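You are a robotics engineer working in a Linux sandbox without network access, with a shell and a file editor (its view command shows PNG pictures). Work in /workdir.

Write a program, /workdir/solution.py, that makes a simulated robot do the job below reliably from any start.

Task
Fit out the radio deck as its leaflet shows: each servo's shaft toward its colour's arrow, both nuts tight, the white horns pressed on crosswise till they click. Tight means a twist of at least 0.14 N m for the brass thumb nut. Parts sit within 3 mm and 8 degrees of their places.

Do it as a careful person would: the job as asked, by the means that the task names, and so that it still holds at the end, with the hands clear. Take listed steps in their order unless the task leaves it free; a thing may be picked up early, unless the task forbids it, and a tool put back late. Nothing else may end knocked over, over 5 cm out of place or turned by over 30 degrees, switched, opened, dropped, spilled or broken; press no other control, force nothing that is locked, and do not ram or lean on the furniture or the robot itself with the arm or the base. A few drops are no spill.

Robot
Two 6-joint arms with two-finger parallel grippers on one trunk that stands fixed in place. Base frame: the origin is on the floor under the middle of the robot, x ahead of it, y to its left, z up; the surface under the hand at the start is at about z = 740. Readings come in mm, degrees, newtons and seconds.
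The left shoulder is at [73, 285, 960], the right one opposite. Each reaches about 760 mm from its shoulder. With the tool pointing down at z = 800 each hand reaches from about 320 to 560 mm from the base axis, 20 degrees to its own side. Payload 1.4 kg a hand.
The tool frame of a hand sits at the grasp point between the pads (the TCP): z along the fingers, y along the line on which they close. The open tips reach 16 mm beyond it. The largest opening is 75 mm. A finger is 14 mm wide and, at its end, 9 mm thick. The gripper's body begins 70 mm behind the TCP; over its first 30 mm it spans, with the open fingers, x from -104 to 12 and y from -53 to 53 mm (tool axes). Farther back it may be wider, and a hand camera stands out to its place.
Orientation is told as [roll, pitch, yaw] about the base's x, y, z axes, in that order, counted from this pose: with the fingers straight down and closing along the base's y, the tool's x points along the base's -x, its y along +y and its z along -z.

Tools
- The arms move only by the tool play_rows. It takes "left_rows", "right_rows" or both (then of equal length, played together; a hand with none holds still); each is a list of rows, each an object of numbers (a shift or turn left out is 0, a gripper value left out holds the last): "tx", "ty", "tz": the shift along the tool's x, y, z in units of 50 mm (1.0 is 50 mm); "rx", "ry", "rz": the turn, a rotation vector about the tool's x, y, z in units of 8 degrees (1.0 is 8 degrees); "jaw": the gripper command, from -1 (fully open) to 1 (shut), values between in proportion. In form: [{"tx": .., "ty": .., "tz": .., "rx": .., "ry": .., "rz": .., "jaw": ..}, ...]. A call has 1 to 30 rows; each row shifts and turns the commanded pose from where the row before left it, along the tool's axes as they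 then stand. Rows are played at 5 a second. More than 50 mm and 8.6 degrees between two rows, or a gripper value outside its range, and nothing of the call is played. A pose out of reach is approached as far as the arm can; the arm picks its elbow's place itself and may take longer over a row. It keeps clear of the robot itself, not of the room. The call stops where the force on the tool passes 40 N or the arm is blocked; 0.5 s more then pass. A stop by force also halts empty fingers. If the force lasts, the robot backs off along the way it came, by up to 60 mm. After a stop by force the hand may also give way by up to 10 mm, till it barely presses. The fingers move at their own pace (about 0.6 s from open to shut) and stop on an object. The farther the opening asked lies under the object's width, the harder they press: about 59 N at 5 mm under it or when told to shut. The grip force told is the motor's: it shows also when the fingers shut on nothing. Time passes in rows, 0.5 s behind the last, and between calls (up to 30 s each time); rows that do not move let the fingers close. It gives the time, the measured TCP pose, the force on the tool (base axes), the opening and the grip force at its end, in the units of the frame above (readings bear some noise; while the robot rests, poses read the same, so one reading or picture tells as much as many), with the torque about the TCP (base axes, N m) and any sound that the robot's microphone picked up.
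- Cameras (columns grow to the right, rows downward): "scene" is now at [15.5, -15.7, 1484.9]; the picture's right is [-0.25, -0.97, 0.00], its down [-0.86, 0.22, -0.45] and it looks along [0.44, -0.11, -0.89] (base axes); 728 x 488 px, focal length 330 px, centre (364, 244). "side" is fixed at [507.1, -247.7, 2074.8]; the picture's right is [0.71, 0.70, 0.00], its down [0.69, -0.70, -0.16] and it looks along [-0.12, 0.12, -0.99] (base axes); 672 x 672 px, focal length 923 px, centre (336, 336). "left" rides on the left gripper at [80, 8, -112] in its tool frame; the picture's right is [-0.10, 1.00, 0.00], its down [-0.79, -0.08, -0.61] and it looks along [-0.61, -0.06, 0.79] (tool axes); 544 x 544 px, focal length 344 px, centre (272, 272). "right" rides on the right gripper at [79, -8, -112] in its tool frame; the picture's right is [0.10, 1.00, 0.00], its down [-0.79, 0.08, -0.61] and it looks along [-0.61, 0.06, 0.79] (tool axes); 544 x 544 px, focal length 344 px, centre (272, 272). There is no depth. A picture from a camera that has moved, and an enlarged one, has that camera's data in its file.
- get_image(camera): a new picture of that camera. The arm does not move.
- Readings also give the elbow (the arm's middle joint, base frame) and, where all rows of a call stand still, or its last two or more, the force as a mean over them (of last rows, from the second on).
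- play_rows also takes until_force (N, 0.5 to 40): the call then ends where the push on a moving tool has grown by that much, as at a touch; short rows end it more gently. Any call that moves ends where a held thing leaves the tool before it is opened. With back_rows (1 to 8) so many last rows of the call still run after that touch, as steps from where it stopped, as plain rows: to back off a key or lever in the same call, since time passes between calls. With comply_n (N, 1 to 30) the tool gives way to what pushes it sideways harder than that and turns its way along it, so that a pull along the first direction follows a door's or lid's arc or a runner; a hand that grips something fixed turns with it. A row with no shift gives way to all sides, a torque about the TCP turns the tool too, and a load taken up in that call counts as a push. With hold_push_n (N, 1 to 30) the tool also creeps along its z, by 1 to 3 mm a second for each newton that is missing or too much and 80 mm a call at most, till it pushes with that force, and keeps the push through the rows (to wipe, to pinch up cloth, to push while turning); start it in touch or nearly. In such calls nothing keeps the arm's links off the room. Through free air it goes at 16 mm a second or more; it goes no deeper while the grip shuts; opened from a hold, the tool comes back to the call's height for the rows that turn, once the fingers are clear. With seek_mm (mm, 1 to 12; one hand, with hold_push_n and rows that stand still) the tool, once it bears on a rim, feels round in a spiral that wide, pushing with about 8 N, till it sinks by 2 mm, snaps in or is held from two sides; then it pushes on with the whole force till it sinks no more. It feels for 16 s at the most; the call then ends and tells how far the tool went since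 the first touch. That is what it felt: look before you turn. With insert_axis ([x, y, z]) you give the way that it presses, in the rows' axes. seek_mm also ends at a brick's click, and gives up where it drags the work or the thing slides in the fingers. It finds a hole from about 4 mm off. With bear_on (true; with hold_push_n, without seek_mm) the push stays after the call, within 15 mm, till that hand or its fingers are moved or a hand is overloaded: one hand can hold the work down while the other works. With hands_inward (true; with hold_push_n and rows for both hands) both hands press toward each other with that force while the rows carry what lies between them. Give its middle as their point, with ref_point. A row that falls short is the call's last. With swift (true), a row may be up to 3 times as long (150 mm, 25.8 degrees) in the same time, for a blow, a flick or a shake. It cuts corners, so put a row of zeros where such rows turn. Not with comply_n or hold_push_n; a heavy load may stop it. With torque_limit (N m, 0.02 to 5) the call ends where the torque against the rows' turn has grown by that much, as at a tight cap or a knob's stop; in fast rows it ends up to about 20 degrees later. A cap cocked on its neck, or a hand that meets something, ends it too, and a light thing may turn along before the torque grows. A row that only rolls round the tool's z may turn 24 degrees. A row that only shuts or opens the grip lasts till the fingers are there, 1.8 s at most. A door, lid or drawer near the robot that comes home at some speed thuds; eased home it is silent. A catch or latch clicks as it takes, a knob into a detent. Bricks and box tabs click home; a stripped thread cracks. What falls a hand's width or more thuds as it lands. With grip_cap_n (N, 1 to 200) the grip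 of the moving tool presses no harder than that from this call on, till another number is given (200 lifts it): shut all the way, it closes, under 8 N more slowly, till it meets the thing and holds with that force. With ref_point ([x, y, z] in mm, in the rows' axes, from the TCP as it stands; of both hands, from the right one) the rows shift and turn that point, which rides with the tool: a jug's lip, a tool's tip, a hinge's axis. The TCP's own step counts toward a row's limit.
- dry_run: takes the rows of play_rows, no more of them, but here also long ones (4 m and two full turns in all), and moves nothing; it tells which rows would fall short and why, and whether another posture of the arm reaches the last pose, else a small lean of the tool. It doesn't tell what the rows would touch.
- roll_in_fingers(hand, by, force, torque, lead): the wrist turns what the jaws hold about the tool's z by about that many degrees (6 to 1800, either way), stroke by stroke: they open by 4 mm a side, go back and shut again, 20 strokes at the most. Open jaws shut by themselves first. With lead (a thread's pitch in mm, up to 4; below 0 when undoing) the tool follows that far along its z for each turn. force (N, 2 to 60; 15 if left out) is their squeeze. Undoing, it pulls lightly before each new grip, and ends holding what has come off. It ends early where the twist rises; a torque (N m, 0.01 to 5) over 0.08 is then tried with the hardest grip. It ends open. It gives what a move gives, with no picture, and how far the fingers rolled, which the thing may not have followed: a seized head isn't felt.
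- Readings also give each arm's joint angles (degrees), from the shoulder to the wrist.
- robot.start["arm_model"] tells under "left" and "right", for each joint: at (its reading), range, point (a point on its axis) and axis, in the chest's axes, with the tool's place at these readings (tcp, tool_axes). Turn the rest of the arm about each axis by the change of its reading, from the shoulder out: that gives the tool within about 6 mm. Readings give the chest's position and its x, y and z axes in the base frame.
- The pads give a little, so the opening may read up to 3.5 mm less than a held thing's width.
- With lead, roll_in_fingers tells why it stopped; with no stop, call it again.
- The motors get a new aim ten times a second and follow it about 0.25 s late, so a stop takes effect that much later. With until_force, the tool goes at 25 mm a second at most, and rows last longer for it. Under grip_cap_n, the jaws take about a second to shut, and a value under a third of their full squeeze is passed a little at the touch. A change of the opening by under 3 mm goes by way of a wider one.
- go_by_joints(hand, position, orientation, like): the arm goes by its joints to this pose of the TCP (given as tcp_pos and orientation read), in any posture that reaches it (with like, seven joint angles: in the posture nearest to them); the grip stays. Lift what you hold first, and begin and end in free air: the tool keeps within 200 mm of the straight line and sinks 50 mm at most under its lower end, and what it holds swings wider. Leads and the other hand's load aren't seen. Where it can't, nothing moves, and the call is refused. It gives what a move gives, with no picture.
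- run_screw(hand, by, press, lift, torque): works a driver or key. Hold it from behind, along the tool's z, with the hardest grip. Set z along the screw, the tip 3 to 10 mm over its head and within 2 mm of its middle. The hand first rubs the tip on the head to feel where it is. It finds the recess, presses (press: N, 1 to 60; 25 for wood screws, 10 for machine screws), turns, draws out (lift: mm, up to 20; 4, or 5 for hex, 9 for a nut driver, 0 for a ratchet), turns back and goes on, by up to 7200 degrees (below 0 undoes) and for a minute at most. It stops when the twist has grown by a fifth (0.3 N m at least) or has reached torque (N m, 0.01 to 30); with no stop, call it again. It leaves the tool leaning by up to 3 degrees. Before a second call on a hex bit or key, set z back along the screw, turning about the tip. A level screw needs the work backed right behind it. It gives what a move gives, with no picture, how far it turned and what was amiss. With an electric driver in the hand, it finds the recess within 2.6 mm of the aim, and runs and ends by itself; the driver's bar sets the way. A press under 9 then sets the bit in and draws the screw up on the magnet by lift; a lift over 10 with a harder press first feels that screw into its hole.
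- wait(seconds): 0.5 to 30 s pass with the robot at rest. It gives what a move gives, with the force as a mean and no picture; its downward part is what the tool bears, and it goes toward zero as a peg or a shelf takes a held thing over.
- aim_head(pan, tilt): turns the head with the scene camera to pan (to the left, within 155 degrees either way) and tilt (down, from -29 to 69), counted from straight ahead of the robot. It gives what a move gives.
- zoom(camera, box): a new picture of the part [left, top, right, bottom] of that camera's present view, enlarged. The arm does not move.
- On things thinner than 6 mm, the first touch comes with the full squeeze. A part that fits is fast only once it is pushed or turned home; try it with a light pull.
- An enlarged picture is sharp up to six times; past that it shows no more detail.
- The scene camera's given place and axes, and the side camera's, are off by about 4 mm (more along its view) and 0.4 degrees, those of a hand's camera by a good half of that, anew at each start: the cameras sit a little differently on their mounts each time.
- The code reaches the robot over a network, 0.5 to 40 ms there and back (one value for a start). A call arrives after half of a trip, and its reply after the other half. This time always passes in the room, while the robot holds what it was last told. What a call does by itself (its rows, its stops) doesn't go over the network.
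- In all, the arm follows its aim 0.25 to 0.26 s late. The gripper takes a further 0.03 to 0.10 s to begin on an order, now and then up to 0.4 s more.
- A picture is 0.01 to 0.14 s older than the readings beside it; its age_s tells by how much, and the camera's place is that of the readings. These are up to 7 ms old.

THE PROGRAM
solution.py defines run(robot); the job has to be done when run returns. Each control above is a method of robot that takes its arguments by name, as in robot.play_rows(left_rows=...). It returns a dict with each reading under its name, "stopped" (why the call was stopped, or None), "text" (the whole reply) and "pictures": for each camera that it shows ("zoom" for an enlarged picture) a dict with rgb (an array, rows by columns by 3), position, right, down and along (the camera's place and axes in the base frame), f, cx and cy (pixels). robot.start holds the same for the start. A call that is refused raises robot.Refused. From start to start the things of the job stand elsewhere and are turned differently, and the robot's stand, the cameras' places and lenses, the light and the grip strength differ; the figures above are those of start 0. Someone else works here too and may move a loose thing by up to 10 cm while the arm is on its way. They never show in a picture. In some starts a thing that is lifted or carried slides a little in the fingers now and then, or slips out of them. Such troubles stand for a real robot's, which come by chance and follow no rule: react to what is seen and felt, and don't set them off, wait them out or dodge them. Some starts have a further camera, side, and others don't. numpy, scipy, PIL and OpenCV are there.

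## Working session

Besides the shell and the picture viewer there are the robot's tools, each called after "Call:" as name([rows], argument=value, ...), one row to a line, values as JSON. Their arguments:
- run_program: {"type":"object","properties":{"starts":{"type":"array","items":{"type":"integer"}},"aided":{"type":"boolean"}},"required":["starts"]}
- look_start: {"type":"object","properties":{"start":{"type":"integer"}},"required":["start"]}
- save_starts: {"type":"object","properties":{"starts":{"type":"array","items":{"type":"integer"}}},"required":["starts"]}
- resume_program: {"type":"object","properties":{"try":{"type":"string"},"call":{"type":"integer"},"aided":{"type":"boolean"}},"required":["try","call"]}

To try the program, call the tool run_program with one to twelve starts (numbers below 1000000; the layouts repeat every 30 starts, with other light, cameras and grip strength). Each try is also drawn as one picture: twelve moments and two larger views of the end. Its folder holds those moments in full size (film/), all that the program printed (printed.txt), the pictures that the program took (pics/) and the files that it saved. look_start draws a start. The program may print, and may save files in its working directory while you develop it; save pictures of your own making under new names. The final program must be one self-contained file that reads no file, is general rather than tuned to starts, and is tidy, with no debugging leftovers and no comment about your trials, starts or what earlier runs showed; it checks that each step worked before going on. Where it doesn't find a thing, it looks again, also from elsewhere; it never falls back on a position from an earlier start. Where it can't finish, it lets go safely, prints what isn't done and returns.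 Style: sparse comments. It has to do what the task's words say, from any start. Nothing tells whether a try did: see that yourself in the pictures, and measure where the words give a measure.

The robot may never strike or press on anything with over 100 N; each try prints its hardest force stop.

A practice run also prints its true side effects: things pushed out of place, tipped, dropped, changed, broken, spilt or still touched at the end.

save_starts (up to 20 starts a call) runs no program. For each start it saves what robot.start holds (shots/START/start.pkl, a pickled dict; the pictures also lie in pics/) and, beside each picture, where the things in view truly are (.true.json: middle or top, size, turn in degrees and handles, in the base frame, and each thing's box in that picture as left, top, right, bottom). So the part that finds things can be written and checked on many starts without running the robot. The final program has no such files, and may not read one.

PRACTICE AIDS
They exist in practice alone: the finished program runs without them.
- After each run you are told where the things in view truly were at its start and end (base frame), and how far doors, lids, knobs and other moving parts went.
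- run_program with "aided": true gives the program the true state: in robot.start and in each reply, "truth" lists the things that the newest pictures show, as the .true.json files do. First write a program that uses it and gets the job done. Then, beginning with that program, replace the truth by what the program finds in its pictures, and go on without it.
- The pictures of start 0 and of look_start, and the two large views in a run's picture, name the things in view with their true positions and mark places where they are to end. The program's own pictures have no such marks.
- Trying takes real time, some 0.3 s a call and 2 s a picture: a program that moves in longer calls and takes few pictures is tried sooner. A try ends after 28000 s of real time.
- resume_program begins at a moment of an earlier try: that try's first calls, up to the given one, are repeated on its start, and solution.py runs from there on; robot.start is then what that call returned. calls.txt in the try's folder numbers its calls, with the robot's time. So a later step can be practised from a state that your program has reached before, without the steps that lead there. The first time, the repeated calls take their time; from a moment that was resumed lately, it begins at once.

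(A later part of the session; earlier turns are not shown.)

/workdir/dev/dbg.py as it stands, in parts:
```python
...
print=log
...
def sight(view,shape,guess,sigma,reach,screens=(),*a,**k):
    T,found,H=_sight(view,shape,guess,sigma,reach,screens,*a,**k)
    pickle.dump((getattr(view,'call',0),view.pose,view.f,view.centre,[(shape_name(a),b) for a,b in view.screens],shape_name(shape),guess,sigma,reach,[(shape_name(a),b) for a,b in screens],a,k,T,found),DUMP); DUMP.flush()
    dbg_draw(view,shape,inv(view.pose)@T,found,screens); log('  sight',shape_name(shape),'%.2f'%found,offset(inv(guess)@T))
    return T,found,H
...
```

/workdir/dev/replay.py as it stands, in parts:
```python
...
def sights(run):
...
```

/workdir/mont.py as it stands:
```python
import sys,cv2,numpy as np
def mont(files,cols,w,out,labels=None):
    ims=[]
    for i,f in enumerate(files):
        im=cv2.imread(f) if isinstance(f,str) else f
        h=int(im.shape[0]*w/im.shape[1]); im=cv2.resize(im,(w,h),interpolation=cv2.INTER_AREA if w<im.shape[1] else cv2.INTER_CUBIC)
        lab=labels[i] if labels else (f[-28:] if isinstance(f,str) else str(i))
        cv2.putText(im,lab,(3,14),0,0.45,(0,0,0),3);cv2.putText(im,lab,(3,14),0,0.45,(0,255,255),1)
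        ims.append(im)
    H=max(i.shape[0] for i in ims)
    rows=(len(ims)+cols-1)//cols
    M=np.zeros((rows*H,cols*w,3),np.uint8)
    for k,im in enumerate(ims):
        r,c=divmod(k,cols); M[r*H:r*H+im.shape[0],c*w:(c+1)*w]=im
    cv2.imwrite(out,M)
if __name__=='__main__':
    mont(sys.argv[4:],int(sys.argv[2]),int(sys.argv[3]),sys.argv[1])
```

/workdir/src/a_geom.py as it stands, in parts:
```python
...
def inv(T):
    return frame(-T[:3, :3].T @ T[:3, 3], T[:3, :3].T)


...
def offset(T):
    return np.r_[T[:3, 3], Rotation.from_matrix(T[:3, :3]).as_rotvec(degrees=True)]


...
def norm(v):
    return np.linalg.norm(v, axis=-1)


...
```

```bash
cd /workdir; cat src/e_arm.py src/f_room.py src/b_models.py
```

```text
# ---------------------------------------------------------------- one arm

class Trouble(Exception):
    """A step did not work."""


def bend(q, errors):
    """How far the links lie from their motors' readings: fixed offsets and the sag under their weight."""
    a, b, c = np.radians([q[1], q[1] + q[2] - CRANK, q[1] + q[2] + q[3]])
    levers = np.cumsum([140 * np.sin(c), FORE * np.sin(b), UPPER * np.sin(a)]) / (100, 250, 400)
    return errors[:6] + np.r_[0, errors[6:10] * np.r_[levers[::-1], np.sin(np.radians(q[4]))], 0]


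def between(A, B, mm=35.0, degrees=7.0):
    """Evenly spaced poses from A to B, without A."""
    shift, spin = B[:3, 3] - A[:3, 3], offset(inv(A) @ B)[3:]
    n = int(max(1, np.ceil(norm(shift) / mm), np.ceil(norm(spin) / degrees)))
    return [frame(A[:3, 3] + shift * k / n, A[:3, :3] @ turn(spin, k / n)) for k in range(1, n + 1)]


class Arm:
    """Poses are true ones, as far as they are known; only read and aim are in the motors' terms."""

    def __init__(self, robot, hand):
        self.robot, self.hand = robot, hand
        self.errors = np.zeros(10)
        self.sightings = []
        self.part = self.held = self.grasp = None
        self.parked = self.mounted = self.clicked = False
        self.adrift = True
        self.take(robot.start)
        self.aim = self.read
        self.camera = View(robot.start["pictures"][hand])
        self.mount = inv(self.read) @ self.camera.told

    def take(self, reply):
        get = lambda name: reply[f"{self.hand}_{name}"]
        R = Rotation.from_euler("xyz", get("orientation"), degrees=True).as_matrix()
        self.read = frame(get("tcp_pos"), R @ DOWN)
        self.q = joints(self.hand, self.read)
        self.angles, self.width = get("joint angles"), get("grip_width")
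        self.push, self.twist = get("ft_force")[2], get("wrist_torque")[2]
        lines = reply.get("text", "").split("\n")
        self.stopped = reply.get("stopped") or any("out of reach" in line for line in lines)
        self.clicked |= any(line.startswith("heard") and ("snap" in line or "click" in line) for line in lines)

    @property
    def pose(self):
        return forward(self.hand, self.q + bend(self.q, self.errors))

    @property
    def lead(self):
        """How far the aim lies under the tool: up to 5 mm in free air, then some 0.5 N for each mm."""
        return self.read[2, 3] - self.aim[2, 3]

    def command(self, T):
        true = q = joints(self.hand, T)
        for _ in range(2):
            q = true - bend(q, self.errors)
        return forward(self.hand, np.clip(q, LOWEST + (1, 1, -4, 1, 1, 1), HIGHEST - 1))

    def play(self, aims, opening=None, **options):
        """Plays motor poses; gives whether all of them ran."""
        aims = [T for A, B in zip([self.aim] + aims, aims) for T in between(A, B, 48, 8.4)]
        for first in range(0, len(aims), 30):
            rows = []
            for T in aims[first:first + 30]:
                v = offset(inv(self.aim) @ T) / (50, 50, 50, 8, 8, 8)
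                rows.append(dict(zip(("tx", "ty", "tz", "rx", "ry", "rz"), v.tolist())))
                if opening is not None:
                    rows[-1]["jaw"] = float(np.clip(1 - opening / 37.5, -1, 1))
                self.aim = T
            self.take(self.robot.play_rows(**{f"{self.hand}_rows": rows}, **options))
            if self.stopped:
                self.aim, self.adrift = self.read, True
                return False
        return True

    def sync(self):
        """After a stop the robot's own aim is not known exactly; this sets it anew."""
        if self.adrift:
            turned = Rotation.from_matrix(self.aim[:3, :3] @ DOWN).as_euler("xyz", degrees=True)
            with contextlib.suppress(self.robot.Refused):
                self.take(self.robot.go_by_joints(hand=self.hand, position=self.aim[:3, 3].tolist(),
                                                  orientation=turned.tolist(), like=list(self.angles)))
                self.adrift = False

    def follow(self, path, opening=None):
        """Goes through free air and comes to rest."""
        if not self.play([self.command(T) for T in path], opening):
            raise Trouble(f"the {self.hand} arm was stopped on its way")
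        for _ in range(4):
            before = self.read
            self.play([self.aim])
            if norm(offset(inv(before) @ self.read)) < 1:
                break
        self.sync()

    def move(self, T, opening=None, mm=35.0, **options):
        return self.play(between(self.aim, self.command(T), mm), opening, **options)

    def nudge(self, T, mm=10.0, **options):
        """Moves the aim by as much as the tool lies from T."""
        goal = self.command(T)
        aim = frame(self.aim[:3, 3] + goal[:3, 3] - self.read[:3, 3], self.aim[:3, :3] @ self.read[:3, :3].T @ goal[:3, :3])
        return self.play(between(self.aim, aim, mm), **options)

    def grip(self, opening, **options):
        self.play([self.aim], opening, **options)

    def settle(self, T, tolerance=0.5, tries=6, axes=np.eye(3)):
        """Works the tool to T against the joints' friction."""
        goal = self.command(T)
        for _ in range(tries):
            miss = goal[:3, 3] - self.read[:3, 3]
            spin = offset(inv(self.read) @ goal)[3:]
            if norm(axes @ miss) < tolerance and norm(spin) < tolerance:
                return True
            self.play([frame(self.aim[:3, 3] + 0.6 * miss, self.aim[:3, :3] @ turn(spin, 0.6))])
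        return False

    def creep(self, T, down=1.5, lead=4.5):
        """A small step down that keeps the tool in line with T; lead bounds how hard it pushes."""
        goal, here = self.command(raised(T, self.pose[2, 3] - down - T[2, 3])), self.read[:3, 3]
        p = self.aim[:3, 3] + np.r_[0.5 * (goal[:2, 3] - here[:2]), -down]
        R = self.aim[:3, :3] @ turn(offset(inv(self.read) @ goal)[3:], 0.5)
        R = self.read[:3, :3] @ turn(np.clip(offset(frame(R=self.read[:3, :3].T @ R))[3:], -1.5, 1.5), 1)
        self.play([frame(np.clip(p, here - (5, 5, lead), here + 5), R)])

    def lower(self, T, lead=10.0):
        """Creeps down to T, or till the tool rests on something; gives the height that is left."""
        for _ in range(25):
            height = self.pose[2, 3] - T[2, 3]
            if height < 0.7:
                break
            if self.lead > lead - 0.3:
                self.relax()
                break
            self.creep(T, np.clip(height + max(0, 2 - self.lead), 1.2, 3), lead)
        return self.pose[2, 3] - T[2, 3]

    def check_hold(self):
        if self.width < self.grasp.width - 6:
            raise Trouble(f"the {self.part.kind.name} has slipped out of the fingers")

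    def relax(self):
        self.play([raised(self.read, -1)])

    def screens(self):
        tool = inv(self.mount)
        return [(FINGERS[side], tool @ flat(0, side * self.width / 2)) for side in (-1, 1)] + [(PALM, tool)]

    def look(self, points=None, least=150):
        """A picture from the hand, enlarged around the given points."""
        camera = self.pose @ self.mount
        if points is None:
            picture = self.robot.get_image(camera=self.hand)["pictures"][self.hand]
        else:
            whole = self.camera
            uv = np.clip(whole.pixels(apply(inv(camera), points)), 0, whole.size)
            half = np.clip(np.ptp(uv, axis=0).max() + 30, least, whole.size.min()) / 2
            middle = np.clip((uv.min(0) + uv.max(0)) / 2, half, whole.size - half)
            box = np.r_[np.ceil(middle - half), np.floor(middle + half)]
            picture = self.robot.zoom(camera=self.hand, box=box.tolist())["pictures"]["zoom"]
        return View(picture, camera, self.screens())

    def find_mount(self):
        """Places the camera on the hand by where it sees the open fingertips."""
        shape = [Solid(solid.points + (0, side * 37.5, 0), solid.colour)
                 for side in (-1, 1) for solid in FINGERS[side]] + PALM
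        view = self.look(apply(self.pose, [(0, -46, 16), (0, 46, 16), (-30, 0, -15)]))
        view.screens = []
        T, found, _ = fit_edges(view, shape, inv(self.mount), (2, 2, 2.5, 0.15, 0.15, 0.15), 5)
        if found > 0.75:
            self.mount = inv(T)
        return found > 0.75


def calibrate(arm, deck, deck_too):
    """Fits the arm's errors, and if asked the deck's place, to its sightings of the deck and of the horn holder.

    Of the holder only this is known: it stands on the table, square to the robot."""
    spread = np.array([1, 1.5, 1.5, 1.5, 2.5, 2.5, 0.7, 0.7, 1, 0.7])
    noise = {True: np.diag([0.7, 0.7, 0.5, 0.15, 0.15, 0.15]) ** 2, False: np.diag([300, 300, 1, 0.5, 1, 0.15]) ** 2}
    weights = [np.linalg.cholesky(np.linalg.inv(np.linalg.inv(H + 1e-4 * np.eye(6)) + noise[holder is None])).T
               for _, _, H, holder in arm.sightings]

    def place(x):
        return flat(x[0], x[1], TABLE, x[2]) if deck_too else deck

    def misfit(x):
        return np.concatenate([x[3:] / spread] + [
            W @ offset(inv(forward(arm.hand, q + bend(q, x[3:])) @ arm.mount @ T) @ (place(x) if holder is None else holder))
            for (q, T, _, holder), W in zip(arm.sightings, weights)])

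    x = np.r_[deck[:2, 3], yaw_of(deck), arm.errors]
    for loss in ("linear", "soft_l1"):
        x = least_squares(misfit, x, loss=loss, f_scale=2.0, max_nfev=10).x
    arm.errors = x[3:]
    return place(x)


# ---------------------------------------------------------------- keeping clear

def wire(solid, spacing=5.0):
    return np.vstack([np.linspace(a, b, int(norm(b - a) / spacing) + 2) for a, b, _, _ in solid.edges])


FINGER = Solid([(x, y, z) for z, back, thick in ((16, -7, 4), (-54, -74, 27), (-87, -97, 27))
                for x in (back, 6.5) for y in (0, thick)])
HAND = [block(107, 84, -92, -54, -45.5), block(30, 30, -128, -96, 82)]
FINGER_WIRE, HAND_WIRE = wire(FINGER, 6), np.vstack([wire(solid, 25) for solid in HAND])
WRIST_WIRE = np.array([(x, y, z) for x in (30, 92) for y, z in disc(34, n=10)])


def arm_points(hand, q):
    """Points and radii that cover the arm behind its fingers."""
    elbow, wrist, tool = links(hand, q)
    balls = np.vstack([apply(tool, [(-TOOL[0], 0, z) for z in (-110, -140, -170)]),
                       np.linspace(apply(wrist, (0, 0, WRIST)), elbow, 6)])
    points = np.vstack([apply(tool, HAND_WIRE), apply(wrist, WRIST_WIRE)])
    return np.vstack([balls, points]), np.r_[[31] * 3, [40] * 6, np.zeros(len(points))]


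class Obstacles:
    def __init__(self, walls, things):
        """Both are lists of (solid, pose); only things are small enough to poke into the hand."""
        planes = [np.c_[n := solid.planes[:, :3] @ T[:3, :3].T, solid.planes[:, 3] - n @ T[:3, 3]]
                  for solid, T in walls + things]
        self.planes = np.vstack(planes)
        self.firsts = np.cumsum([0] + [len(p) for p in planes[:-1]])
        self.points = np.vstack([apply(T, wire(solid)) for solid, T in things] + [np.zeros((1, 3))])

    def gap(self, P):
        return np.maximum.reduceat(P @ self.planes[:, :3].T + self.planes[:, 3], self.firsts, axis=1).min(1)

    def near(self, T):
        return apply(inv(T), self.points[norm(self.points - T[:3, 3]) < 170])

    def finger_gap(self, T, opening):
        finger, near = FINGER_WIRE + (0, opening / 2, 0), self.near(T)
        near[:, 1] = np.abs(near[:, 1]) - opening / 2
        return np.r_[self.gap(apply(T, np.vstack([finger, finger * (1, -1, 1)]))), FINGER.gap(near)].min()

    def arm_gap(self, hand, T):
        (P, radii), near = arm_points(hand, joints(hand, T)), self.near(T)
        return np.concatenate([self.gap(P) - radii, *(solid.gap(near) for solid in HAND)]).min()


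STAND = [(block(334, 894, 768, 857), frame()),
         *[(prism(disc(64, *base[:2], 12), 850, 1010), frame()) for base in BASE.values()]]
BODY = Obstacles(STAND, [])

# The workplace, counted from the horn holder's foot.
SURFACE = block(4000, 4000, -100, 0)
WALLS = [block(4000, 500, -100, 2000, y=-345 - 250),
         Solid([(x, y, z) for x, z in ((40, 0), (230, 270), (600, 270), (600, 0)) for y in (-900, 900)]),
         block(500, 4000, -100, 2000, x=230 + 250)]
FITTINGS = [block(36, 170, 0, 12), *[block(4, 4, 12, 17.5, y=y) for y in (-60, 0, 60)],
            block(100, 100, 0, 12, -190, 340), block(64, 64, 0, 100, -190, 340), block(24, 190, 95, 112, -190, 350),
            block(38, 38, 100, 154, -190, 340), block(50, 210, 0, 40, -25, 330)]
WORK_AREA = np.array([[-345, -350], [33, 280]])

DECK_BULK = [block(224, 130, 0, 9), block(210, 120, 9, DECK_TOP),
             *[block(5, 5, DECK_TOP, STUD_TOP, BED_X, y) for y in (-STUD_Y, STUD_Y)],
             *[block(55, 31, DECK_TOP, DECK_TOP + 6, BED_X, y) for y in (-BED_Y, BED_Y)]]


SLOTS = {"green": (12.0, 1), "yellow": (-30.0, -1), "red": (-72.0, 1)}
BED_X, BED_Y, STUD_Y = 68.0, 19.0, 48.0
DECK_TOP, STUD_TOP = 44.0, 82.0


def deck_shape():
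    top = DECK_TOP
    shape = [block(224, 130, 0, 8), block(210, 119.9, top - 4.1, top, colour="wood"),
             mark(rect(40, 17.9, BED_X, -BED_Y), top + 0.2, "blue"), mark(rect(40, 17.9, BED_X, BED_Y), top + 0.2, "grey")]
    for colour, (x, side) in SLOTS.items():
        shape.append(mark(rect(20.85, 40.8, x), top, "black"))
        shape.append(mark([(x - 8.9, 30.1 * side), (x + 8.9, 30.1 * side), (x, 45.9 * side)], top + 0.2, colour))
    for side in (-1, 1):
        shape.append(prism(disc(2.5, BED_X, side * STUD_Y, 8), top, STUD_TOP))
        for end in (-1, 1):
            x, y = BED_X + 26.1 * end, side * BED_Y
            shape.append(block(2.8, 31, top, top + 5.7, x, y, "black"))
            shape += [block(12.5, 2.8, top, top + 5.7, x - 7.6 * end, y + dy, "black") for dy in (-14.1, 14.1)]
    return shape


def servo_shape(colour):
    shape = [loft((rect(20, 40), 5.7), (rect(20, 40), 35.2), (rect(18, 38), 36.2), colour=colour),
             block(20, 40, 0, 5.7, colour="black"),
             prism(disc(8.25, 0, 10), 36.2, 39.1, "black"),
             loft((disc(2.9, 0, 10, 12), 39.1), (disc(2.9, 0, 10, 12), 43.5), (disc(1.3, 0, 10, 12), 46)),
             mark(rect(17.1, 17.1, 0, -9.3), 36.3, "white"),
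             mark(rect(10.2, 5.5, 0, -12.9), 36.4, "black")]
    for end in (-1, 1):
        shape.append(block(18, 7, 24.5, 27, 0, 23.5 * end, colour))
        shape += [mark(disc(2.5, x, 23.9 * end, 10), 27.3, "black") for x in (-5, 5)]
    return shape


def box_shape(colour):
    return [loft((rect(48, 24), 0.8), (rect(48, 24), 22.8), (rect(45.6, 21.6), 24), colour=colour),
            mark(rect(40.1, 18.05), 24.1, "white")]


def strap_shape():
    return [prism(mirrored([(8, 55), (5, 58)]), 0, 6, "black"), block(15.4, 28, 6, 14, colour="black"),
            *[mark(disc(3.25, 0, y, 12), 6, "grey") for y in (-STUD_Y, STUD_Y)]]


def horn_shape():
    return [prism(mirrored([(0.6, 6.1), (16.4, 3.2), (17.6, 2.6), (18, 1.3)]), 5.9, 9.5, "white"),
            prism(disc(5.7), 0, 5.9, "white"), mark(disc(1.85, n=10), 9.5, "black"), mark(disc(3.2, n=12), -0.04, "black"),
            *[mark(disc(0.8, x * end, 0, 6), 9.5, "black") for x in (8.4, 12.04, 15.68) for end in (-1, 1)]]


def nut_shape():
    return [loft(*[(disc(r, n=24), z) for r, z in ((10, 0), (10.8, 0.8), (10.8, 9.3), (10.3, 10.1))], colour="yellow"),
            mark(disc(5.02, n=14), 10.1, "grey"), mark(disc(3.4, n=14), -0.04, "grey")]


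def finger_shape(side):
    """In the tool's frame, with the pad at y = 0."""
    def piece(*layers, colour=None):
        return Solid([(x, y * side, z) for z, x0, x1, y0, y1 in layers for x in (x0, x1) for y in (y0, y1)], colour)
    return [piece((16, -6.2, 4.9, 0.55, 2.5), (15, -6.9, 5.6, 0.15, 2.9), (-60, -71.4, 5, 2.5, 16.8), colour="black"),
            piece((-9, -25, 6, 3, 7), (-52, -60, 6, 4, 26))]


DECK = deck_shape()
HOLDER = [block(4, 4, 12, 17), block(36, 170, 0, 12, colour="wood")]
FINGERS = {side: finger_shape(side) for side in (-1, 1)}
PALM = [block(108, 130, -200, -53, -46)]
```

```bash
cd /workdir; cat src/c_vision.py src/a_geom.py; cat dev/replay.py dev/dbg.py dev/go.py
```

```text
# ---------------------------------------------------------------- pictures

COLOURS = ["grey", "black", "white", "red", "green", "blue", "yellow", "wood"]
# In the shade a white part is no lighter than the table, but still warmer.
ALSO = np.array([COLOURS.index("wood" if colour == "white" else colour) for colour in COLOURS])


def shades(smooth):
    """How much there is of each of COLOURS, in steps that make a clear edge; the first is always nil."""
    L = np.log(smooth ** 2 / 255 + 8)
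    r, g, b = np.moveaxis(L, -1, 0)
    return np.stack([0 * r, -L.max(-1) / 0.25, L.min(-1) / 0.05, (r - g) / 0.3, (g - r) / 0.25, (b - r) / 0.3,
                     (g - b) / 0.3, (r - b) / 0.1], -1)


class View:
    """One picture; pose is the camera's place in the room, screens are (shape, pose in the camera) in front."""

    def __init__(self, picture, pose=None, screens=()):
        self.rgb = picture["rgb"]
        self.f, self.centre = picture["f"], np.array([picture["cx"], picture["cy"]]) - 0.5
        self.size = np.array(self.rgb.shape[1::-1])
        axes = np.c_[picture["right"], picture["down"], picture["along"]]
        self.told = frame(picture["position"], Rotation.from_matrix(axes).as_matrix())
        self.pose = self.told if pose is None else pose
        self.screens = list(screens)
        self.smooth = cv2.GaussianBlur(np.sqrt(self.rgb.astype(np.float32) * 255), (0, 0), 0.7)

    def pixels(self, P):
        return self.centre + self.f * P[..., :2] / np.maximum(P[..., 2:], 1.0)

    def rays(self, uv):
        uv = np.asarray(uv, float)
        return np.concatenate([(uv - self.centre) / self.f, np.ones(uv.shape[:-1] + (1,))], -1)

    def ground(self, uv, z):
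        d = self.rays(uv) @ self.pose[:3, :3].T
        return self.pose[:3, 3] + d * (z - self.pose[2, 3]) / np.minimum(d[..., 2:], -0.05)

    def inside(self, uv, border=2):
        return ((uv >= border) & (uv < self.size - 1 - border)).all(-1)


def hidden(P, shape, T, margin):
    """Which of the camera-frame points P lie behind the shape at pose T."""
    eye, rays = inv(T)[:3, 3], P @ T[:3, :3]
    out = np.zeros(len(P), bool)
    for solid in shape:
        if not solid.mark and len(P):
            near, far = solid.span(eye, rays, margin)
            out |= (near < far) & (near < 0.999) & (far > 0)
    return out


def outline(view, shape, T, screens, spacing=4.0):
    """Points on the visible contours of a shape, with their inward normals in the picture and their colours."""
    eye = inv(T)[:3, 3]
    A, B, owner = [], [], []
    for k, solid in enumerate(shape):
        if solid.colour:
            a, b, n1, n2 = solid.edges.transpose(1, 0, 2)
            rim = (((eye - a) * n1).sum(1) > 0) != (((eye - a) * n2).sum(1) > 0)
            A.append(a[rim]), B.append(b[rim]), owner.append(np.full(rim.sum(), k))
    A, B, owner = map(np.concatenate, (A, B, owner))
    depth = np.maximum(np.minimum(apply(T, A)[:, 2], apply(T, B)[:, 2]), 80)
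    length = norm(np.cross(B - A, A - eye)) / norm(A - eye) * view.f / depth
    count = np.where(length > 1.0, np.ceil(length / spacing), 0).astype(int)
    i = np.repeat(np.arange(len(A)), count)
    t = (np.arange(len(i)) - np.repeat(np.cumsum(count) - count, count) + 0.5) / count[i]
    P, along, owner = A[i] + t[:, None] * (B - A)[i], (B - A)[i], owner[i]
    colours = np.array([COLOURS.index(solid.colour or "grey") for solid in shape])[owner]
    inward = np.cross(along, P - eye)
    inward *= (np.sign((inward * (np.array([solid.middle for solid in shape])[owner] - P)).sum(1)) / norm(inward))[:, None]
    Q = apply(T, P)
    keep = view.inside(view.pixels(Q), 3) & (Q[:, 2] > 30)
    keep[keep] = ~hidden(Q[keep], shape, T, -0.15)
    for other, pose in screens:
        keep[keep] = ~hidden(Q[keep], other, pose, 0.7)
    for k, solid in enumerate(shape):
        twins = keep & (colours == COLOURS.index(solid.colour or "grey")) & (owner != k)
        if solid.colour and not solid.mark and twins.any():
            twins &= ~np.array([other.mark for other in shape])[owner]
            near, far = solid.span(eye, P[twins] - 0.3 * inward[twins] - eye)
            keep[twins] = near > far
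    normal = (inward[keep] @ T[:3, :3].T)[:, :2]
    return P[keep], normal / norm(normal)[:, None], colours[keep]


def edge_candidates(view, uv, normal, colours, reach, keep=4):
    """The best edges across each contour point that have its colour inside: their distances (px) and weights."""
    s = np.arange(-reach - 3, reach + 4, dtype=np.float32)
    line = uv[:, None] + s[:, None] * normal[:, None]
    profile = 0
    for k in (-1.2, 0, 1.2):
        at = (line + k * (normal[:, ::-1] * (1, -1))[:, None]).astype(np.float32)
        profile = profile + cv2.remap(view.smooth, at[..., 0], at[..., 1], cv2.INTER_LINEAR,
                                      borderMode=cv2.BORDER_REPLICATE) / 3
    g = norm(profile[:, 3:-1] - profile[:, 1:-3])
    left, mid, right = g[:, :-2], g[:, 1:-1], g[:, 2:]
    shade = shades(profile)[np.arange(len(uv)), :, np.stack([colours, ALSO[colours]])]
    fits = np.clip((shade[..., 5:-1] - shade[..., 1:-5]).max(0) + (colours == 0)[:, None], 0, 1)
    where = s[3:-3] + 0.5 * (left - right) / np.minimum(left - 2 * mid + right, -1e-3)
    weight = np.where((mid >= left) & (mid > right) & (mid > 4), fits * mid ** 2 / (mid ** 2 + 15.0 ** 2), 0)
    best = np.argsort(-weight, axis=1)[:, :keep]
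    return np.take_along_axis(where, best, 1), np.take_along_axis(weight, best, 1)


def fit_edges(view, shape, T0, sigma, reach, screens=(), start=None, axes=np.eye(3)):
    """Refines a pose in the camera's frame. sigma: how far it may lie from T0, along and about the given axes.

    Gives the pose, the share of its contour that was found, and what the picture tells of it (6 x 6)."""
    basis = np.kron(np.eye(2), axes)
    prior = basis @ np.diag(1 / np.asarray(sigma, float) ** 2) @ basis.T
    T = T0 if start is None else start
    screens = view.screens + list(screens)
    scale = view.f / np.clip(T[2, 3], 120, 2000)
    grain = np.hypot(0.5, 0.12 * scale)
    reach = max(5 * grain, reach * scale)
    while True:
        P, normal, colours = outline(view, shape, T, screens)
        if len(P) < 8:
            return T, 0.0, np.zeros((6, 6))
        uv0 = view.pixels(apply(T, P))
        where, weight = edge_candidates(view, uv0, normal, colours, int(np.ceil(reach)))
        final = reach <= 5 * grain
        for width in np.geomspace(reach * 0.6, 1.4 * grain if final else reach * 0.25, 5):
            Q = apply(T, P)
            uv = view.pixels(Q)
            d = where - ((uv - uv0) * normal).sum(1)[:, None]
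            like = weight * np.exp(-0.5 * (d / width) ** 2)
            like /= like.sum(1, keepdims=True) + 0.15
            w = like.sum(1)
            r = (like * d).sum(1) / (w + 1e-9)
            g = np.c_[normal * view.f, -((uv - view.centre) * normal).sum(1)] / Q[:, 2:] @ T[:3, :3]
            J = np.c_[g, np.radians(np.cross(P, g))]
            w = w * min(1.0, 30 / len(P)) / max(grain, 0.4 * width) ** 2
            H = J.T @ (J * w[:, None])
            T = T @ step(np.linalg.solve(H + prior, J.T @ (w * r) - prior @ offset(inv(T0) @ T)))
        if final:
            return T, float(((np.abs(d) < 2.5 * grain) & (weight > 0.08)).any(1).mean()), H
        reach = max(5 * grain, reach * 0.45)


def search(view, shape, T0, shift, spin, axes=np.eye(3), keep=3):
    """Likely poses in the camera's frame: slid along the first two axes, turned about the third through the first solid."""
    radius = max(norm(solid.points).max() for solid in shape)
    cell = max(0.8, radius / 60, shift / 25, T0[2, 3] / view.f)
    k = min(1.0, T0[2, 3] / view.f / cell)
    small = cv2.GaussianBlur(cv2.resize(view.smooth, None, fx=k, fy=k, interpolation=cv2.INTER_AREA), (0, 0), 0.9)
    gy, gx = np.gradient(small, axis=(0, 1))
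    tensor = np.stack([gx * gx, 2 * gx * gy, gy * gy]).sum(-1)
    slopes = np.gradient(shades(small), axis=(1, 0))
    slides = 1.3 * cell * np.arange(-int(shift / cell / 1.3), int(shift / cell / 1.3) + 1)
    slides = np.stack(np.meshgrid(slides, slides), -1).reshape(-1, 2) @ axes[:, :2].T
    turns = int(spin * radius / cell / 130 + 0.5)
    tried = []
    for angle in np.linspace(-spin, spin, 2 * turns + 1) if turns else [0]:
        T = T0 @ frame(shape[0].middle, turn(axes[:, 2], angle)) @ frame(-shape[0].middle)
        P, normal, colours = outline(view, shape, T, [], 2.5 * max(1.0, len(shape) / 6) / k)
        Q = apply(T, P) + (slides @ T0[:3, :3].T)[:, None]
        uv = view.pixels(Q)
        u, v = np.moveaxis(np.clip((uv + 0.5) * k, 0, np.array(small.shape[1::-1]) - 1).astype(int), -1, 0)
        xx, xy, yy = tensor[:, v, u]
        nx, ny = normal.T
        across = xx * nx * nx + xy * nx * ny + yy * ny * ny
        fits = np.clip(6 * np.maximum(*(slopes[0][v, u, c] * nx + slopes[1][v, u, c] * ny for c in (colours, ALSO[colours])))
                       + (colours == 0), 0, 1)
        score = (view.inside(uv) * fits * across ** 2 / ((xx + yy + 3.0 ** 2) * (xx + yy + 1e-6))).sum(1) / (len(P) + 5)
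        tried += [(score[i], shifted(T, T0[:3, :3] @ slides[i])) for i in np.argsort(-score)[:12]]
    best = []
    for score, T in sorted(tried, key=lambda way: -way[0]):
        apart = [offset(inv(other) @ T) for _, other in best]
        if all(norm(d[:3]) + np.radians(norm(d[3:])) * radius / 2 > 4 * cell for d in apart):
            best.append((score, T))
        if len(best) == keep or score < 0.75 * best[0][0]:
            break
    return [T for _, T in best]
"""Fits out the radio deck: servos, receiver and battery, strap, thumb nuts, horns."""
import contextlib
import itertools

import cv2
import numpy as np
from scipy.ndimage import maximum_filter1d
from scipy.optimize import least_squares
from scipy.spatial import ConvexHull
from scipy.spatial.transform import Rotation

TABLE = 740.0
X, Y, Z = np.eye(3)
DOWN = np.diag([-1.0, 1.0, -1.0])


# ---------------------------------------------------------------- poses

def frame(p=(0, 0, 0), R=np.eye(3)):
    T = np.eye(4)
    T[:3, :3], T[:3, 3] = R, p
    return T


def turn(axis, degrees):
    return cv2.Rodrigues(np.radians(degrees) * np.asarray(axis, float))[0]


def flat(x=0.0, y=0.0, z=0.0, yaw=0.0):
    return frame((x, y, z), turn((0, 0, 1), yaw))


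def inv(T):
    return frame(-T[:3, :3].T @ T[:3, 3], T[:3, :3].T)


def apply(T, P):
    return np.asarray(P, float) @ T[:3, :3].T + T[:3, 3]


def step(v):
    """The pose for a shift (mm) and a rotation vector (degrees)."""
    return frame(v[:3], turn(v[3:], 1))


def offset(T):
    return np.r_[T[:3, 3], Rotation.from_matrix(T[:3, :3]).as_rotvec(degrees=True)]


def shifted(T, d):
    return frame(T[:3, 3] + d, T[:3, :3])


def raised(T, dz):
    return shifted(T, (0, 0, dz))


def yaw_of(T):
    return np.degrees(np.arctan2(T[1, 0] - T[0, 1], T[0, 0] + T[1, 1]))


def tilt_of(T):
    return np.degrees(np.arccos(np.clip(T[2, 2], -1, 1)))


def norm(v):
    return np.linalg.norm(v, axis=-1)


# ---------------------------------------------------------------- shapes

class Solid:
    """A convex piece. One without a colour only hides others; a mark is flat and hides nothing."""

    def __init__(self, points, colour=None, mark=False):
        self.points = np.asarray(points, float)
        self.colour, self.mark = colour, mark
        hull = ConvexHull(self.points)
        eq = hull.equations
        self.planes = eq[np.unique(eq.round(4), axis=0, return_index=True)[1]]
        edges = []
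        for i, corners in enumerate(hull.simplices):
            for k, j in enumerate(hull.neighbors[i]):
                if j > i and eq[i, :3] @ eq[j, :3] < 0.9999:
                    a, b = self.points[np.delete(corners, k)]
                    edges.append([a, b, eq[i, :3], eq[j, :3]])
        self.edges = np.array(edges)
        self.middle = self.points.mean(0)

    def span(self, origin, rays, margin=0.0):
        """Where the rays enter and leave it, in multiples of their length."""
        n, d = self.planes[:, :3], self.planes[:, 3] - margin
        slope = rays @ n.T
        slope[np.abs(slope) < 1e-9] = 1e-9
        t = -(n @ origin + d) / slope
        return np.where(slope < 0, t, -np.inf).max(1), np.where(slope > 0, t, np.inf).min(1)

    def gap(self, P):
        return (P @ self.planes[:, :3].T + self.planes[:, 3]).max(-1)


def rect(w, h, x=0.0, y=0.0):
    return np.array([[-w, -h], [w, -h], [w, h], [-w, h]]) / 2 + (x, y)


def disc(r, x=0.0, y=0.0, n=20):
    a = np.arange(n) * 2 * np.pi / n
    return np.c_[x + r * np.cos(a), y + r * np.sin(a)]


def loft(*layers, colour=None, mark=False):
    return Solid(np.vstack([np.c_[outline, np.full(len(outline), z)] for outline, z in layers]), colour, mark)


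def prism(outline, z0, z1, colour=None):
    return loft((outline, z0), (outline, z1), colour=colour)


def block(w, h, z0, z1, x=0.0, y=0.0, colour=None):
    return prism(rect(w, h, x, y), z0, z1, colour)


def mark(outline, z, colour):
    return loft((outline, z), (outline, z + 0.04), colour=colour, mark=True)


def mirrored(quarter):
    return np.vstack([np.multiply(quarter, s) for s in ((1, 1), (1, -1), (-1, 1), (-1, -1))])
from dv import *
SHAPES={'deck':DECK,'holder':HOLDER,'palm':PALM,'f-1':FINGERS[-1],'f1':FINGERS[1],**{k.name:k.shape for k in KINDS}}
def sights(run):
    f=open(f'/workdir/runs/{run}/sights.pkl','rb')
    while True:
        try: call,pose,fl,c,scr,name,guess,sigma,reach,scr2,a,k,T,found=pickle.load(f)
        except EOFError: return
        rgb=cv2.imread(f'/workdir/runs/{run}/dbg/r{call:03d}.png')[:,:,::-1]
        v=View(dict(rgb=rgb,f=fl,cx=c[0]+.5,cy=c[1]+.5,right=pose[:3,0],down=pose[:3,1],along=pose[:3,2],position=pose[:3,3]),pose,[(SHAPES[n],P) for n,P in scr])
        yield dict(call=call,view=v,name=name,shape=SHAPES.get(name),guess=guess,sigma=sigma,reach=reach,screens=[(SHAPES.get(n,DECK[1:2]),P) for n,P in scr2],a=a,k=k,T=T,found=found)

# ======== debugging wrappers
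import os,pickle,sys,time,traceback,builtins
np.set_printoptions(precision=1,suppress=True,linewidth=200)
os.makedirs('dbg',exist_ok=True); LOG=open('log.txt','w',buffering=1); CALLS=[0]
def log(*a): builtins.print(CALLS[0],*a,file=LOG)
def say(*a): builtins.print(*a); log(*a)
print=log
LOOKS=open('looks.pkl','wb'); DUMP=open('sights.pkl','wb')
SHAPES={'deck':DECK,'holder':HOLDER,'palm':PALM,'f-1':FINGERS[-1],'f1':FINGERS[1],**{k.name:k.shape for k in KINDS}}
def shape_name(s): return next((n for n,x in SHAPES.items() if x[0] is s[0]),'?')
def dbg_draw(view,shape,T,found,screens=()):
    if not hasattr(view,'im'): view.im=view.rgb[:,:,::-1].copy(); view.k=0
    P,n,t=outline(view,shape,T,view.screens+list(screens),spacing=5)
    for u,v in view.pixels(apply(T,P)): cv2.circle(view.im,(int(round(u)),int(round(v))),0,(255,0,255),-1)
    view.k+=1; cv2.putText(view.im,'%.2f'%found,(500,14*view.k),0,0.45,(0,0,255),1)
    cv2.imwrite('dbg/%03d.jpg'%getattr(view,'call',0),view.im,[1,92])
_sight=sight
def sight(view,shape,guess,sigma,reach,screens=(),*a,**k):
    T,found,H=_sight(view,shape,guess,sigma,reach,screens,*a,**k)
    pickle.dump((getattr(view,'call',0),view.pose,view.f,view.centre,[(shape_name(a),b) for a,b in view.screens],shape_name(shape),guess,sigma,reach,[(shape_name(a),b) for a,b in screens],a,k,T,found),DUMP); DUMP.flush()
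    dbg_draw(view,shape,inv(view.pose)@T,found,screens); log('  sight',shape_name(shape),'%.2f'%found,offset(inv(guess)@T))
    return T,found,H
_look=Arm.look
def look(self,*a,**k):
    v=_look(self,*a,**k); v.call=CALLS[0]; pickle.dump((v.call,self.hand,self.q,self.mount,self.errors),LOOKS); LOOKS.flush(); cv2.imwrite('dbg/%03d.jpg'%v.call,v.rgb[:,:,::-1],[1,92]); cv2.imwrite('dbg/r%03d.png'%v.call,v.rgb[:,:,::-1]); return v
Arm.look=look
MOVES=open('moves.txt','w',buffering=1); _play=Arm.play
def play(self,aims,*a,**k):
    r=_play(self,aims,*a,**k); builtins.print(CALLS[0],self.hand[0],len(aims),self.pose[:3,3],'aim-read',self.aim[:3,3]-self.read[:3,3],offset(inv(self.read)@self.aim)[3:],'Fz',self.push,'Tz',self.twist,'w',self.width,file=MOVES); return r
Arm.play=play
SKIP=('time_s','left_','right_','chest','head pan','right joints','left joints')
class Spy:
    def __init__(s,robot): s.r=robot; s.start=robot.start; s.Refused=robot.Refused
    def __getattr__(s,name):
        def call(**k):
            CALLS[0]+=1; r=getattr(s.r,name)(**k)
            if name not in('zoom','get_image'):
                h='left' if 'left_rows' in k or k.get('hand')=='left' else 'right'
                extra=[l for l in r['text'].split('\n') if not l.startswith(SKIP)]
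                opts={a:(len(b) if a.endswith('rows') and isinstance(b,list) else b) for a,b in k.items()}
                if extra or len(opts)>1 or VERBOSE: log('   ',name,opts,r.get(h+'_tcp_pos'),r.get(h+'_orientation'),'F',r.get(h+'_ft_force'),'T',r.get(h+'_wrist_torque'),'w',r.get(h+'_grip_width'),r.get(h+'_gripper_force'),*extra)
            return r
        return call
VERBOSE=False
def _known(B):
    k={'robot':B.robot}; k.update({'kind%d'%i:x for i,x in enumerate(KINDS)})
    k.update({'cls'+n:c for n,c in globals().items() if isinstance(c,type) and c.__module__==Arm.__module__}); return k
def save(B,extra=None):
    ids={id(v):k for k,v in _known(B).items()}
    class P(pickle.Pickler):
        def persistent_id(s,o): return ids.get(id(o))
    P(open('state_%d.pkl'%CALLS[0],'wb')).dump((B,CALLS[0],extra)); log('=== saved')
def restore(robot,path):
    class F: pass
    f=F(); f.robot=Spy(robot); k=_known(f)
    class U(pickle.Unpickler):
        def persistent_load(s,i): return k[i]
    B,CALLS[0],extra=U(open(path,'rb')).load(); return B
_run=run
def run(robot):
    t=time.time()
    try: _run(Spy(robot))
    except Exception: say(traceback.format_exc()[-700:])
    L=open('log.txt').read().split('\n')
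    builtins.print('t',int(time.time()-t),'|'.join(l for l in L if 'TROUBLE' in l or 'Stopped' in l or 'done' in l or 'fitted out' in l)[-330:].replace('TROUBLE the ',''))
```

```bash
cd /workdir/dev; cat dv.py | head -40; cat > t31.py <<'EOF'
from replay import *
import sys
for run in sys.argv[1:]:
    n=0; better=worse=0
    for s in sights(run):
        if s['name'] not in ('horn','nut'): continue
        if s['found']<0.4 and s['k'].get('spin') is not None and len(s['a'])==0: continue
        n+=1
        if n%3 and s['found']>0.8: continue
        T,f,_=sight(s['view'],s['shape'],s['guess'],s['sigma'],s['reach'],s['screens'],*s['a'],**s['k'])
        d=offset(inv(s['T'])@T)
        if s['name']=='nut': d[5]=0
        if abs(f-s['found'])>0.1 or (f>0.7 and norm(d[:3])>0.7): print(run,s['call'],s['name'],'%.2f -> %.2f'%(s['found'],f),d)
    print(run,n)
EOF
(python t31.py 028_start29 > /tmp/a.txt &  python t31.py 028_start8 028_start23 > /tmp/b.txt; wait); sleep 20; wc -l /tmp/a.txt /tmp/b.txt; awk '$6>0.68||$4>0.68' /tmp/a.txt /tmp/b.txt | head -70
```

```text
import sys,glob,pickle,json,os,time
sys.path.insert(0,'/workdir'); sys.path.insert(0,'/workdir/dev')
exec(''.join(open(f).read() for f in sorted(glob.glob('/workdir/src/[a-y]_*.py'))))
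from mont import mont
from util import load
np.set_printoptions(precision=2,suppress=True,linewidth=170)
def draw(view,items,im=None,scale=1):
    if im is None: im=cv2.resize(view.rgb[:,:,::-1].copy(),None,fx=scale,fy=scale,interpolation=cv2.INTER_CUBIC)
    for it in items:
        shape,T=it[:2]; col=it[2] if len(it)>2 else (255,0,255)
        P,n,t=outline(view,shape,T,[s for s in view.screens if s[0] is not shape],spacing=3)
        for u,v in (view.pixels(apply(T,P))+0.5)*scale: cv2.circle(im,(int(u),int(v)),0 if scale<2 else 1,col,-1)
    return im
def rpose(r,h): return frame(r[h+'_tcp_pos'],Rotation.from_euler('xyz',r[h+'_orientation'],degrees=True).as_matrix()@DOWN)
def hand_screens(M,w): return [(FINGERS[s],inv(M)@flat(0,s*w/2)) for s in (-1,1)]+[(PALM,inv(M))]
   73 /tmp/a.txt
  135 /tmp/b.txt
  208 total
028_start29 52 horn 0.93 -> 0.89 [-1.53 -0.09  0.12 -1.19  4.54  0.27]
028_start29 52 horn 0.96 -> 0.93 [-1.18  0.22  0.46  2.11  4.49  0.5 ]
028_start29 1328 horn 0.74 -> 0.99 [ 0.01  0.24 -0.37 -0.23 -0.13 -0.18]
028_start29 1328 horn 0.76 -> 0.99 [ 0.    0.51 -0.75 -0.27 -0.15 -0.16]
028_start29 1359 horn 0.77 -> 1.00 [ 0.01  0.32 -0.3  -0.53 -0.16 -0.19]
028_start29 1359 horn 0.79 -> 1.00 [ 0.04  0.26 -0.33 -0.91 -0.29 -0.25]
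028_start29 1367 horn 0.44 -> 0.74 [-0.01  0.04 -0.16 -0.92 -0.01 -0.01]
028_start29 1368 horn 0.50 -> 0.80 [ 0.02 -0.05 -0.1  -1.22  0.04 -0.14]
028_start29 1368 horn 0.52 -> 0.79 [  0.21   6.87 -10.37  25.54   0.9   -0.21]
028_start29 1398 horn 0.97 -> 0.98 [ 2.73 -1.45 -4.77  0.34 -1.48 -0.91]
028_start29 1401 horn 0.73 -> 0.97 [ 0.61  5.69  0.69 14.91  0.15  2.33]
028_start29 1415 horn 0.55 -> 0.99 [-0.22  3.78  1.73 10.05 -0.22 -0.05]
028_start29 1447 horn 0.77 -> 1.00 [ 0.04  0.05 -0.09  0.05 -0.14  0.18]
028_start29 1468 horn 0.82 -> 0.96 [ 0.8   4.74  0.5  13.   -1.42 -4.59]
028_start29 1484 horn 0.21 -> 0.99 [-0.24  2.82 -2.83  7.54 -1.06  0.69]
028_start29 1502 horn 1.00 -> 0.97 [-1.01  0.31 -0.66  1.5   3.17  0.33]
028_start29 1520 horn 0.23 -> 0.97 [-0.47 -4.11  1.98 -7.69 -7.48 -7.03]
028_start29 1542 horn 1.00 -> 0.97 [ 1.16 -0.35 -0.85 -1.56 -3.28  0.32]
028_start29 1547 horn 0.93 -> 0.98 [ 0.16 -1.75  0.17 -7.33 -0.33  0.7 ]
028_start29 1563 horn 0.40 -> 1.00 [ -0.05  -9.27  -1.84 -15.29   3.2    2.31]
028_start29 1583 horn 0.84 -> 0.93 [-0.34 -2.32 -0.02 -6.29  0.61 -0.96]
028_start29 1597 horn 0.24 -> 0.99 [-0.71 -5.16  1.72 -7.44 -8.01 -7.1 ]
028_start29 1614 horn 0.99 -> 0.97 [-1.18  0.4  -1.08  1.55  2.95  0.24]
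028_start29 1617 horn 0.79 -> 0.96 [ -1.26  -4.41   0.63 -13.64   2.79 -10.26]
028_start29 1636 horn 0.26 -> 1.00 [  0.05  -6.84  -1.59 -17.44  -2.26  -1.76]
028_start29 1636 horn 0.48 -> 1.00 [ -0.41 -16.49  -0.24 -27.36  -0.01  -0.03]
028_start29 1658 horn 0.75 -> 0.98 [ -0.43  -5.04   0.62 -14.     0.93  -2.01]
028_start29 1672 horn 0.16 -> 0.96 [-0.16 -2.99  2.4  -6.94  0.35 -0.37]
028_start29 1693 horn 0.99 -> 0.96 [-0.9   0.26 -0.35  1.53  3.36  0.37]
028_start29 1711 horn 0.35 -> 1.00 [  0.25  -4.77  -1.08 -15.52   2.67   1.92]
028_start29 1729 horn 0.98 -> 0.97 [ 1.1  -0.34 -0.82 -1.46 -3.16  0.34]
028_start29 1732 horn 0.75 -> 0.97 [ 0.14  5.67  0.4  12.99 -0.04  3.13]
028_start29 1734 horn 0.94 -> 0.98 [-0.11  0.96  0.28  5.86  0.43  0.44]
028_start29 1746 horn 0.26 -> 1.00 [ 0.25  3.11  2.56  4.79  0.52 -0.04]
028_start29 1767 horn 0.75 -> 0.93 [-0.32  6.36  0.21 12.48  1.    7.4 ]
028_start29 1780 horn 0.20 -> 0.98 [ 0.47  3.92  2.11  6.26  1.76 -0.82]
028_start29 1798 horn 0.99 -> 0.97 [-1.1   0.34 -0.78  1.59  3.25  0.3 ]
028_start29 1817 horn 0.26 -> 1.00 [-0.05 -4.73 -0.94 -5.16  0.48  0.15]
028_start8 51 horn 0.91 -> 0.96 [-0.42 -1.01  0.95 -0.32  0.25  0.25]
028_start8 65 horn 0.78 -> 0.95 [-0.11  0.12  0.19 -0.76  0.86 -1.62]
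028_start8 65 horn 0.80 -> 0.95 [ 0.02 -0.11 -0.03 -0.37  0.26 -0.53]
028_start8 65 horn 0.70 -> 0.79 [ 0.33  1.25  0.92 -0.3   0.18 -0.97]
028_start8 65 horn 0.70 -> 0.79 [-0.34 -1.3   0.96  0.26 -0.2  -1.04]
028_start8 292 horn 0.77 -> 0.94 [ 0.1   0.03  0.06 -0.35 -0.26 -0.02]
028_start8 750 horn 0.72 -> 1.00 [ 0.02  0.41 -0.39 -0.73 -0.3  -0.34]
028_start8 750 horn 0.72 -> 1.00 [ 0.07 -0.27 -0.08 -2.45 -0.37 -0.38]
028_start8 805 horn 0.85 -> 0.96 [ 0.08 -0.43 -0.44 -0.14 -0.09  0.02]
028_start8 820 horn 0.50 -> 0.98 [ 0.05 -0.58 -0.59 -0.91 -0.12  0.05]
028_start8 820 horn 0.51 -> 0.98 [ 0.13 -1.19 -1.12 -2.4  -0.47  0.31]
028_start8 838 horn 0.67 -> 0.82 [-0.25  0.61  0.38 -2.3  -0.61  0.55]
028_start8 839 horn 0.65 -> 0.82 [-0.15  0.46  0.53 -4.27 -0.92  0.91]
028_start8 846 horn 0.66 -> 0.99 [-0.22 -0.44 -0.5  -0.84  1.7  -0.96]
028_start8 855 horn 0.69 -> 0.84 [-0.15  0.55  0.48 -3.09 -1.25  0.74]
028_start8 857 horn 0.50 -> 0.77 [-0.3   1.64  0.76 -5.05 -0.34 -1.39]
028_start8 865 horn 0.68 -> 1.00 [ 0.24 -0.25 -0.48  0.32 -1.43  0.89]
028_start8 877 horn 0.68 -> 0.99 [ 0.05 -0.19 -0.3   0.03 -0.13  0.09]
028_start8 886 horn 0.72 -> 0.84 [-0.18  0.58  0.47 -2.88 -1.15  0.23]
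028_start8 888 horn 0.60 -> 0.83 [ 0.29 -0.34  0.13 -2.29  0.23 -2.75]
028_start8 896 horn 0.68 -> 1.00 [ 0.03 -0.33 -0.43 -0.34  0.02  0.01]
028_start8 907 horn 0.71 -> 0.84 [ 0.02  0.24  0.38 -2.93 -1.35  0.96]
028_start8 911 horn 0.67 -> 0.98 [-0.19 -0.37 -0.45 -0.52  1.48 -0.91]
028_start8 920 horn 0.72 -> 0.79 [-0.09  0.52  0.47 -2.97 -1.28  0.69]
028_start8 922 horn 0.69 -> 0.82 [-0.04  0.42  0.43 -3.17 -1.2   0.47]
028_start8 930 horn 0.68 -> 0.99 [ 0.19 -0.3  -0.46 -0.02 -1.13  0.76]
028_start8 939 horn 0.65 -> 0.78 [-0.32  0.65  0.32 -1.63 -0.31 -0.26]
028_start8 941 horn 0.63 -> 0.75 [-0.16  0.58  0.39 -2.67 -1.15  1.33]
028_start8 942 horn 0.68 -> 0.78 [-0.25  0.59  0.4  -2.31 -0.7  -0.  ]
028_start8 946 horn 0.69 -> 0.35 [-1.84  0.73  6.26  3.72 19.56 -5.32]
028_start8 949 horn 0.66 -> 0.99 [ 0.39 -0.35 -0.53 -0.1  -2.4   1.48]
028_start8 958 horn 0.70 -> 0.86 [-0.21  0.65  0.48 -2.84 -1.06 -0.03]
```

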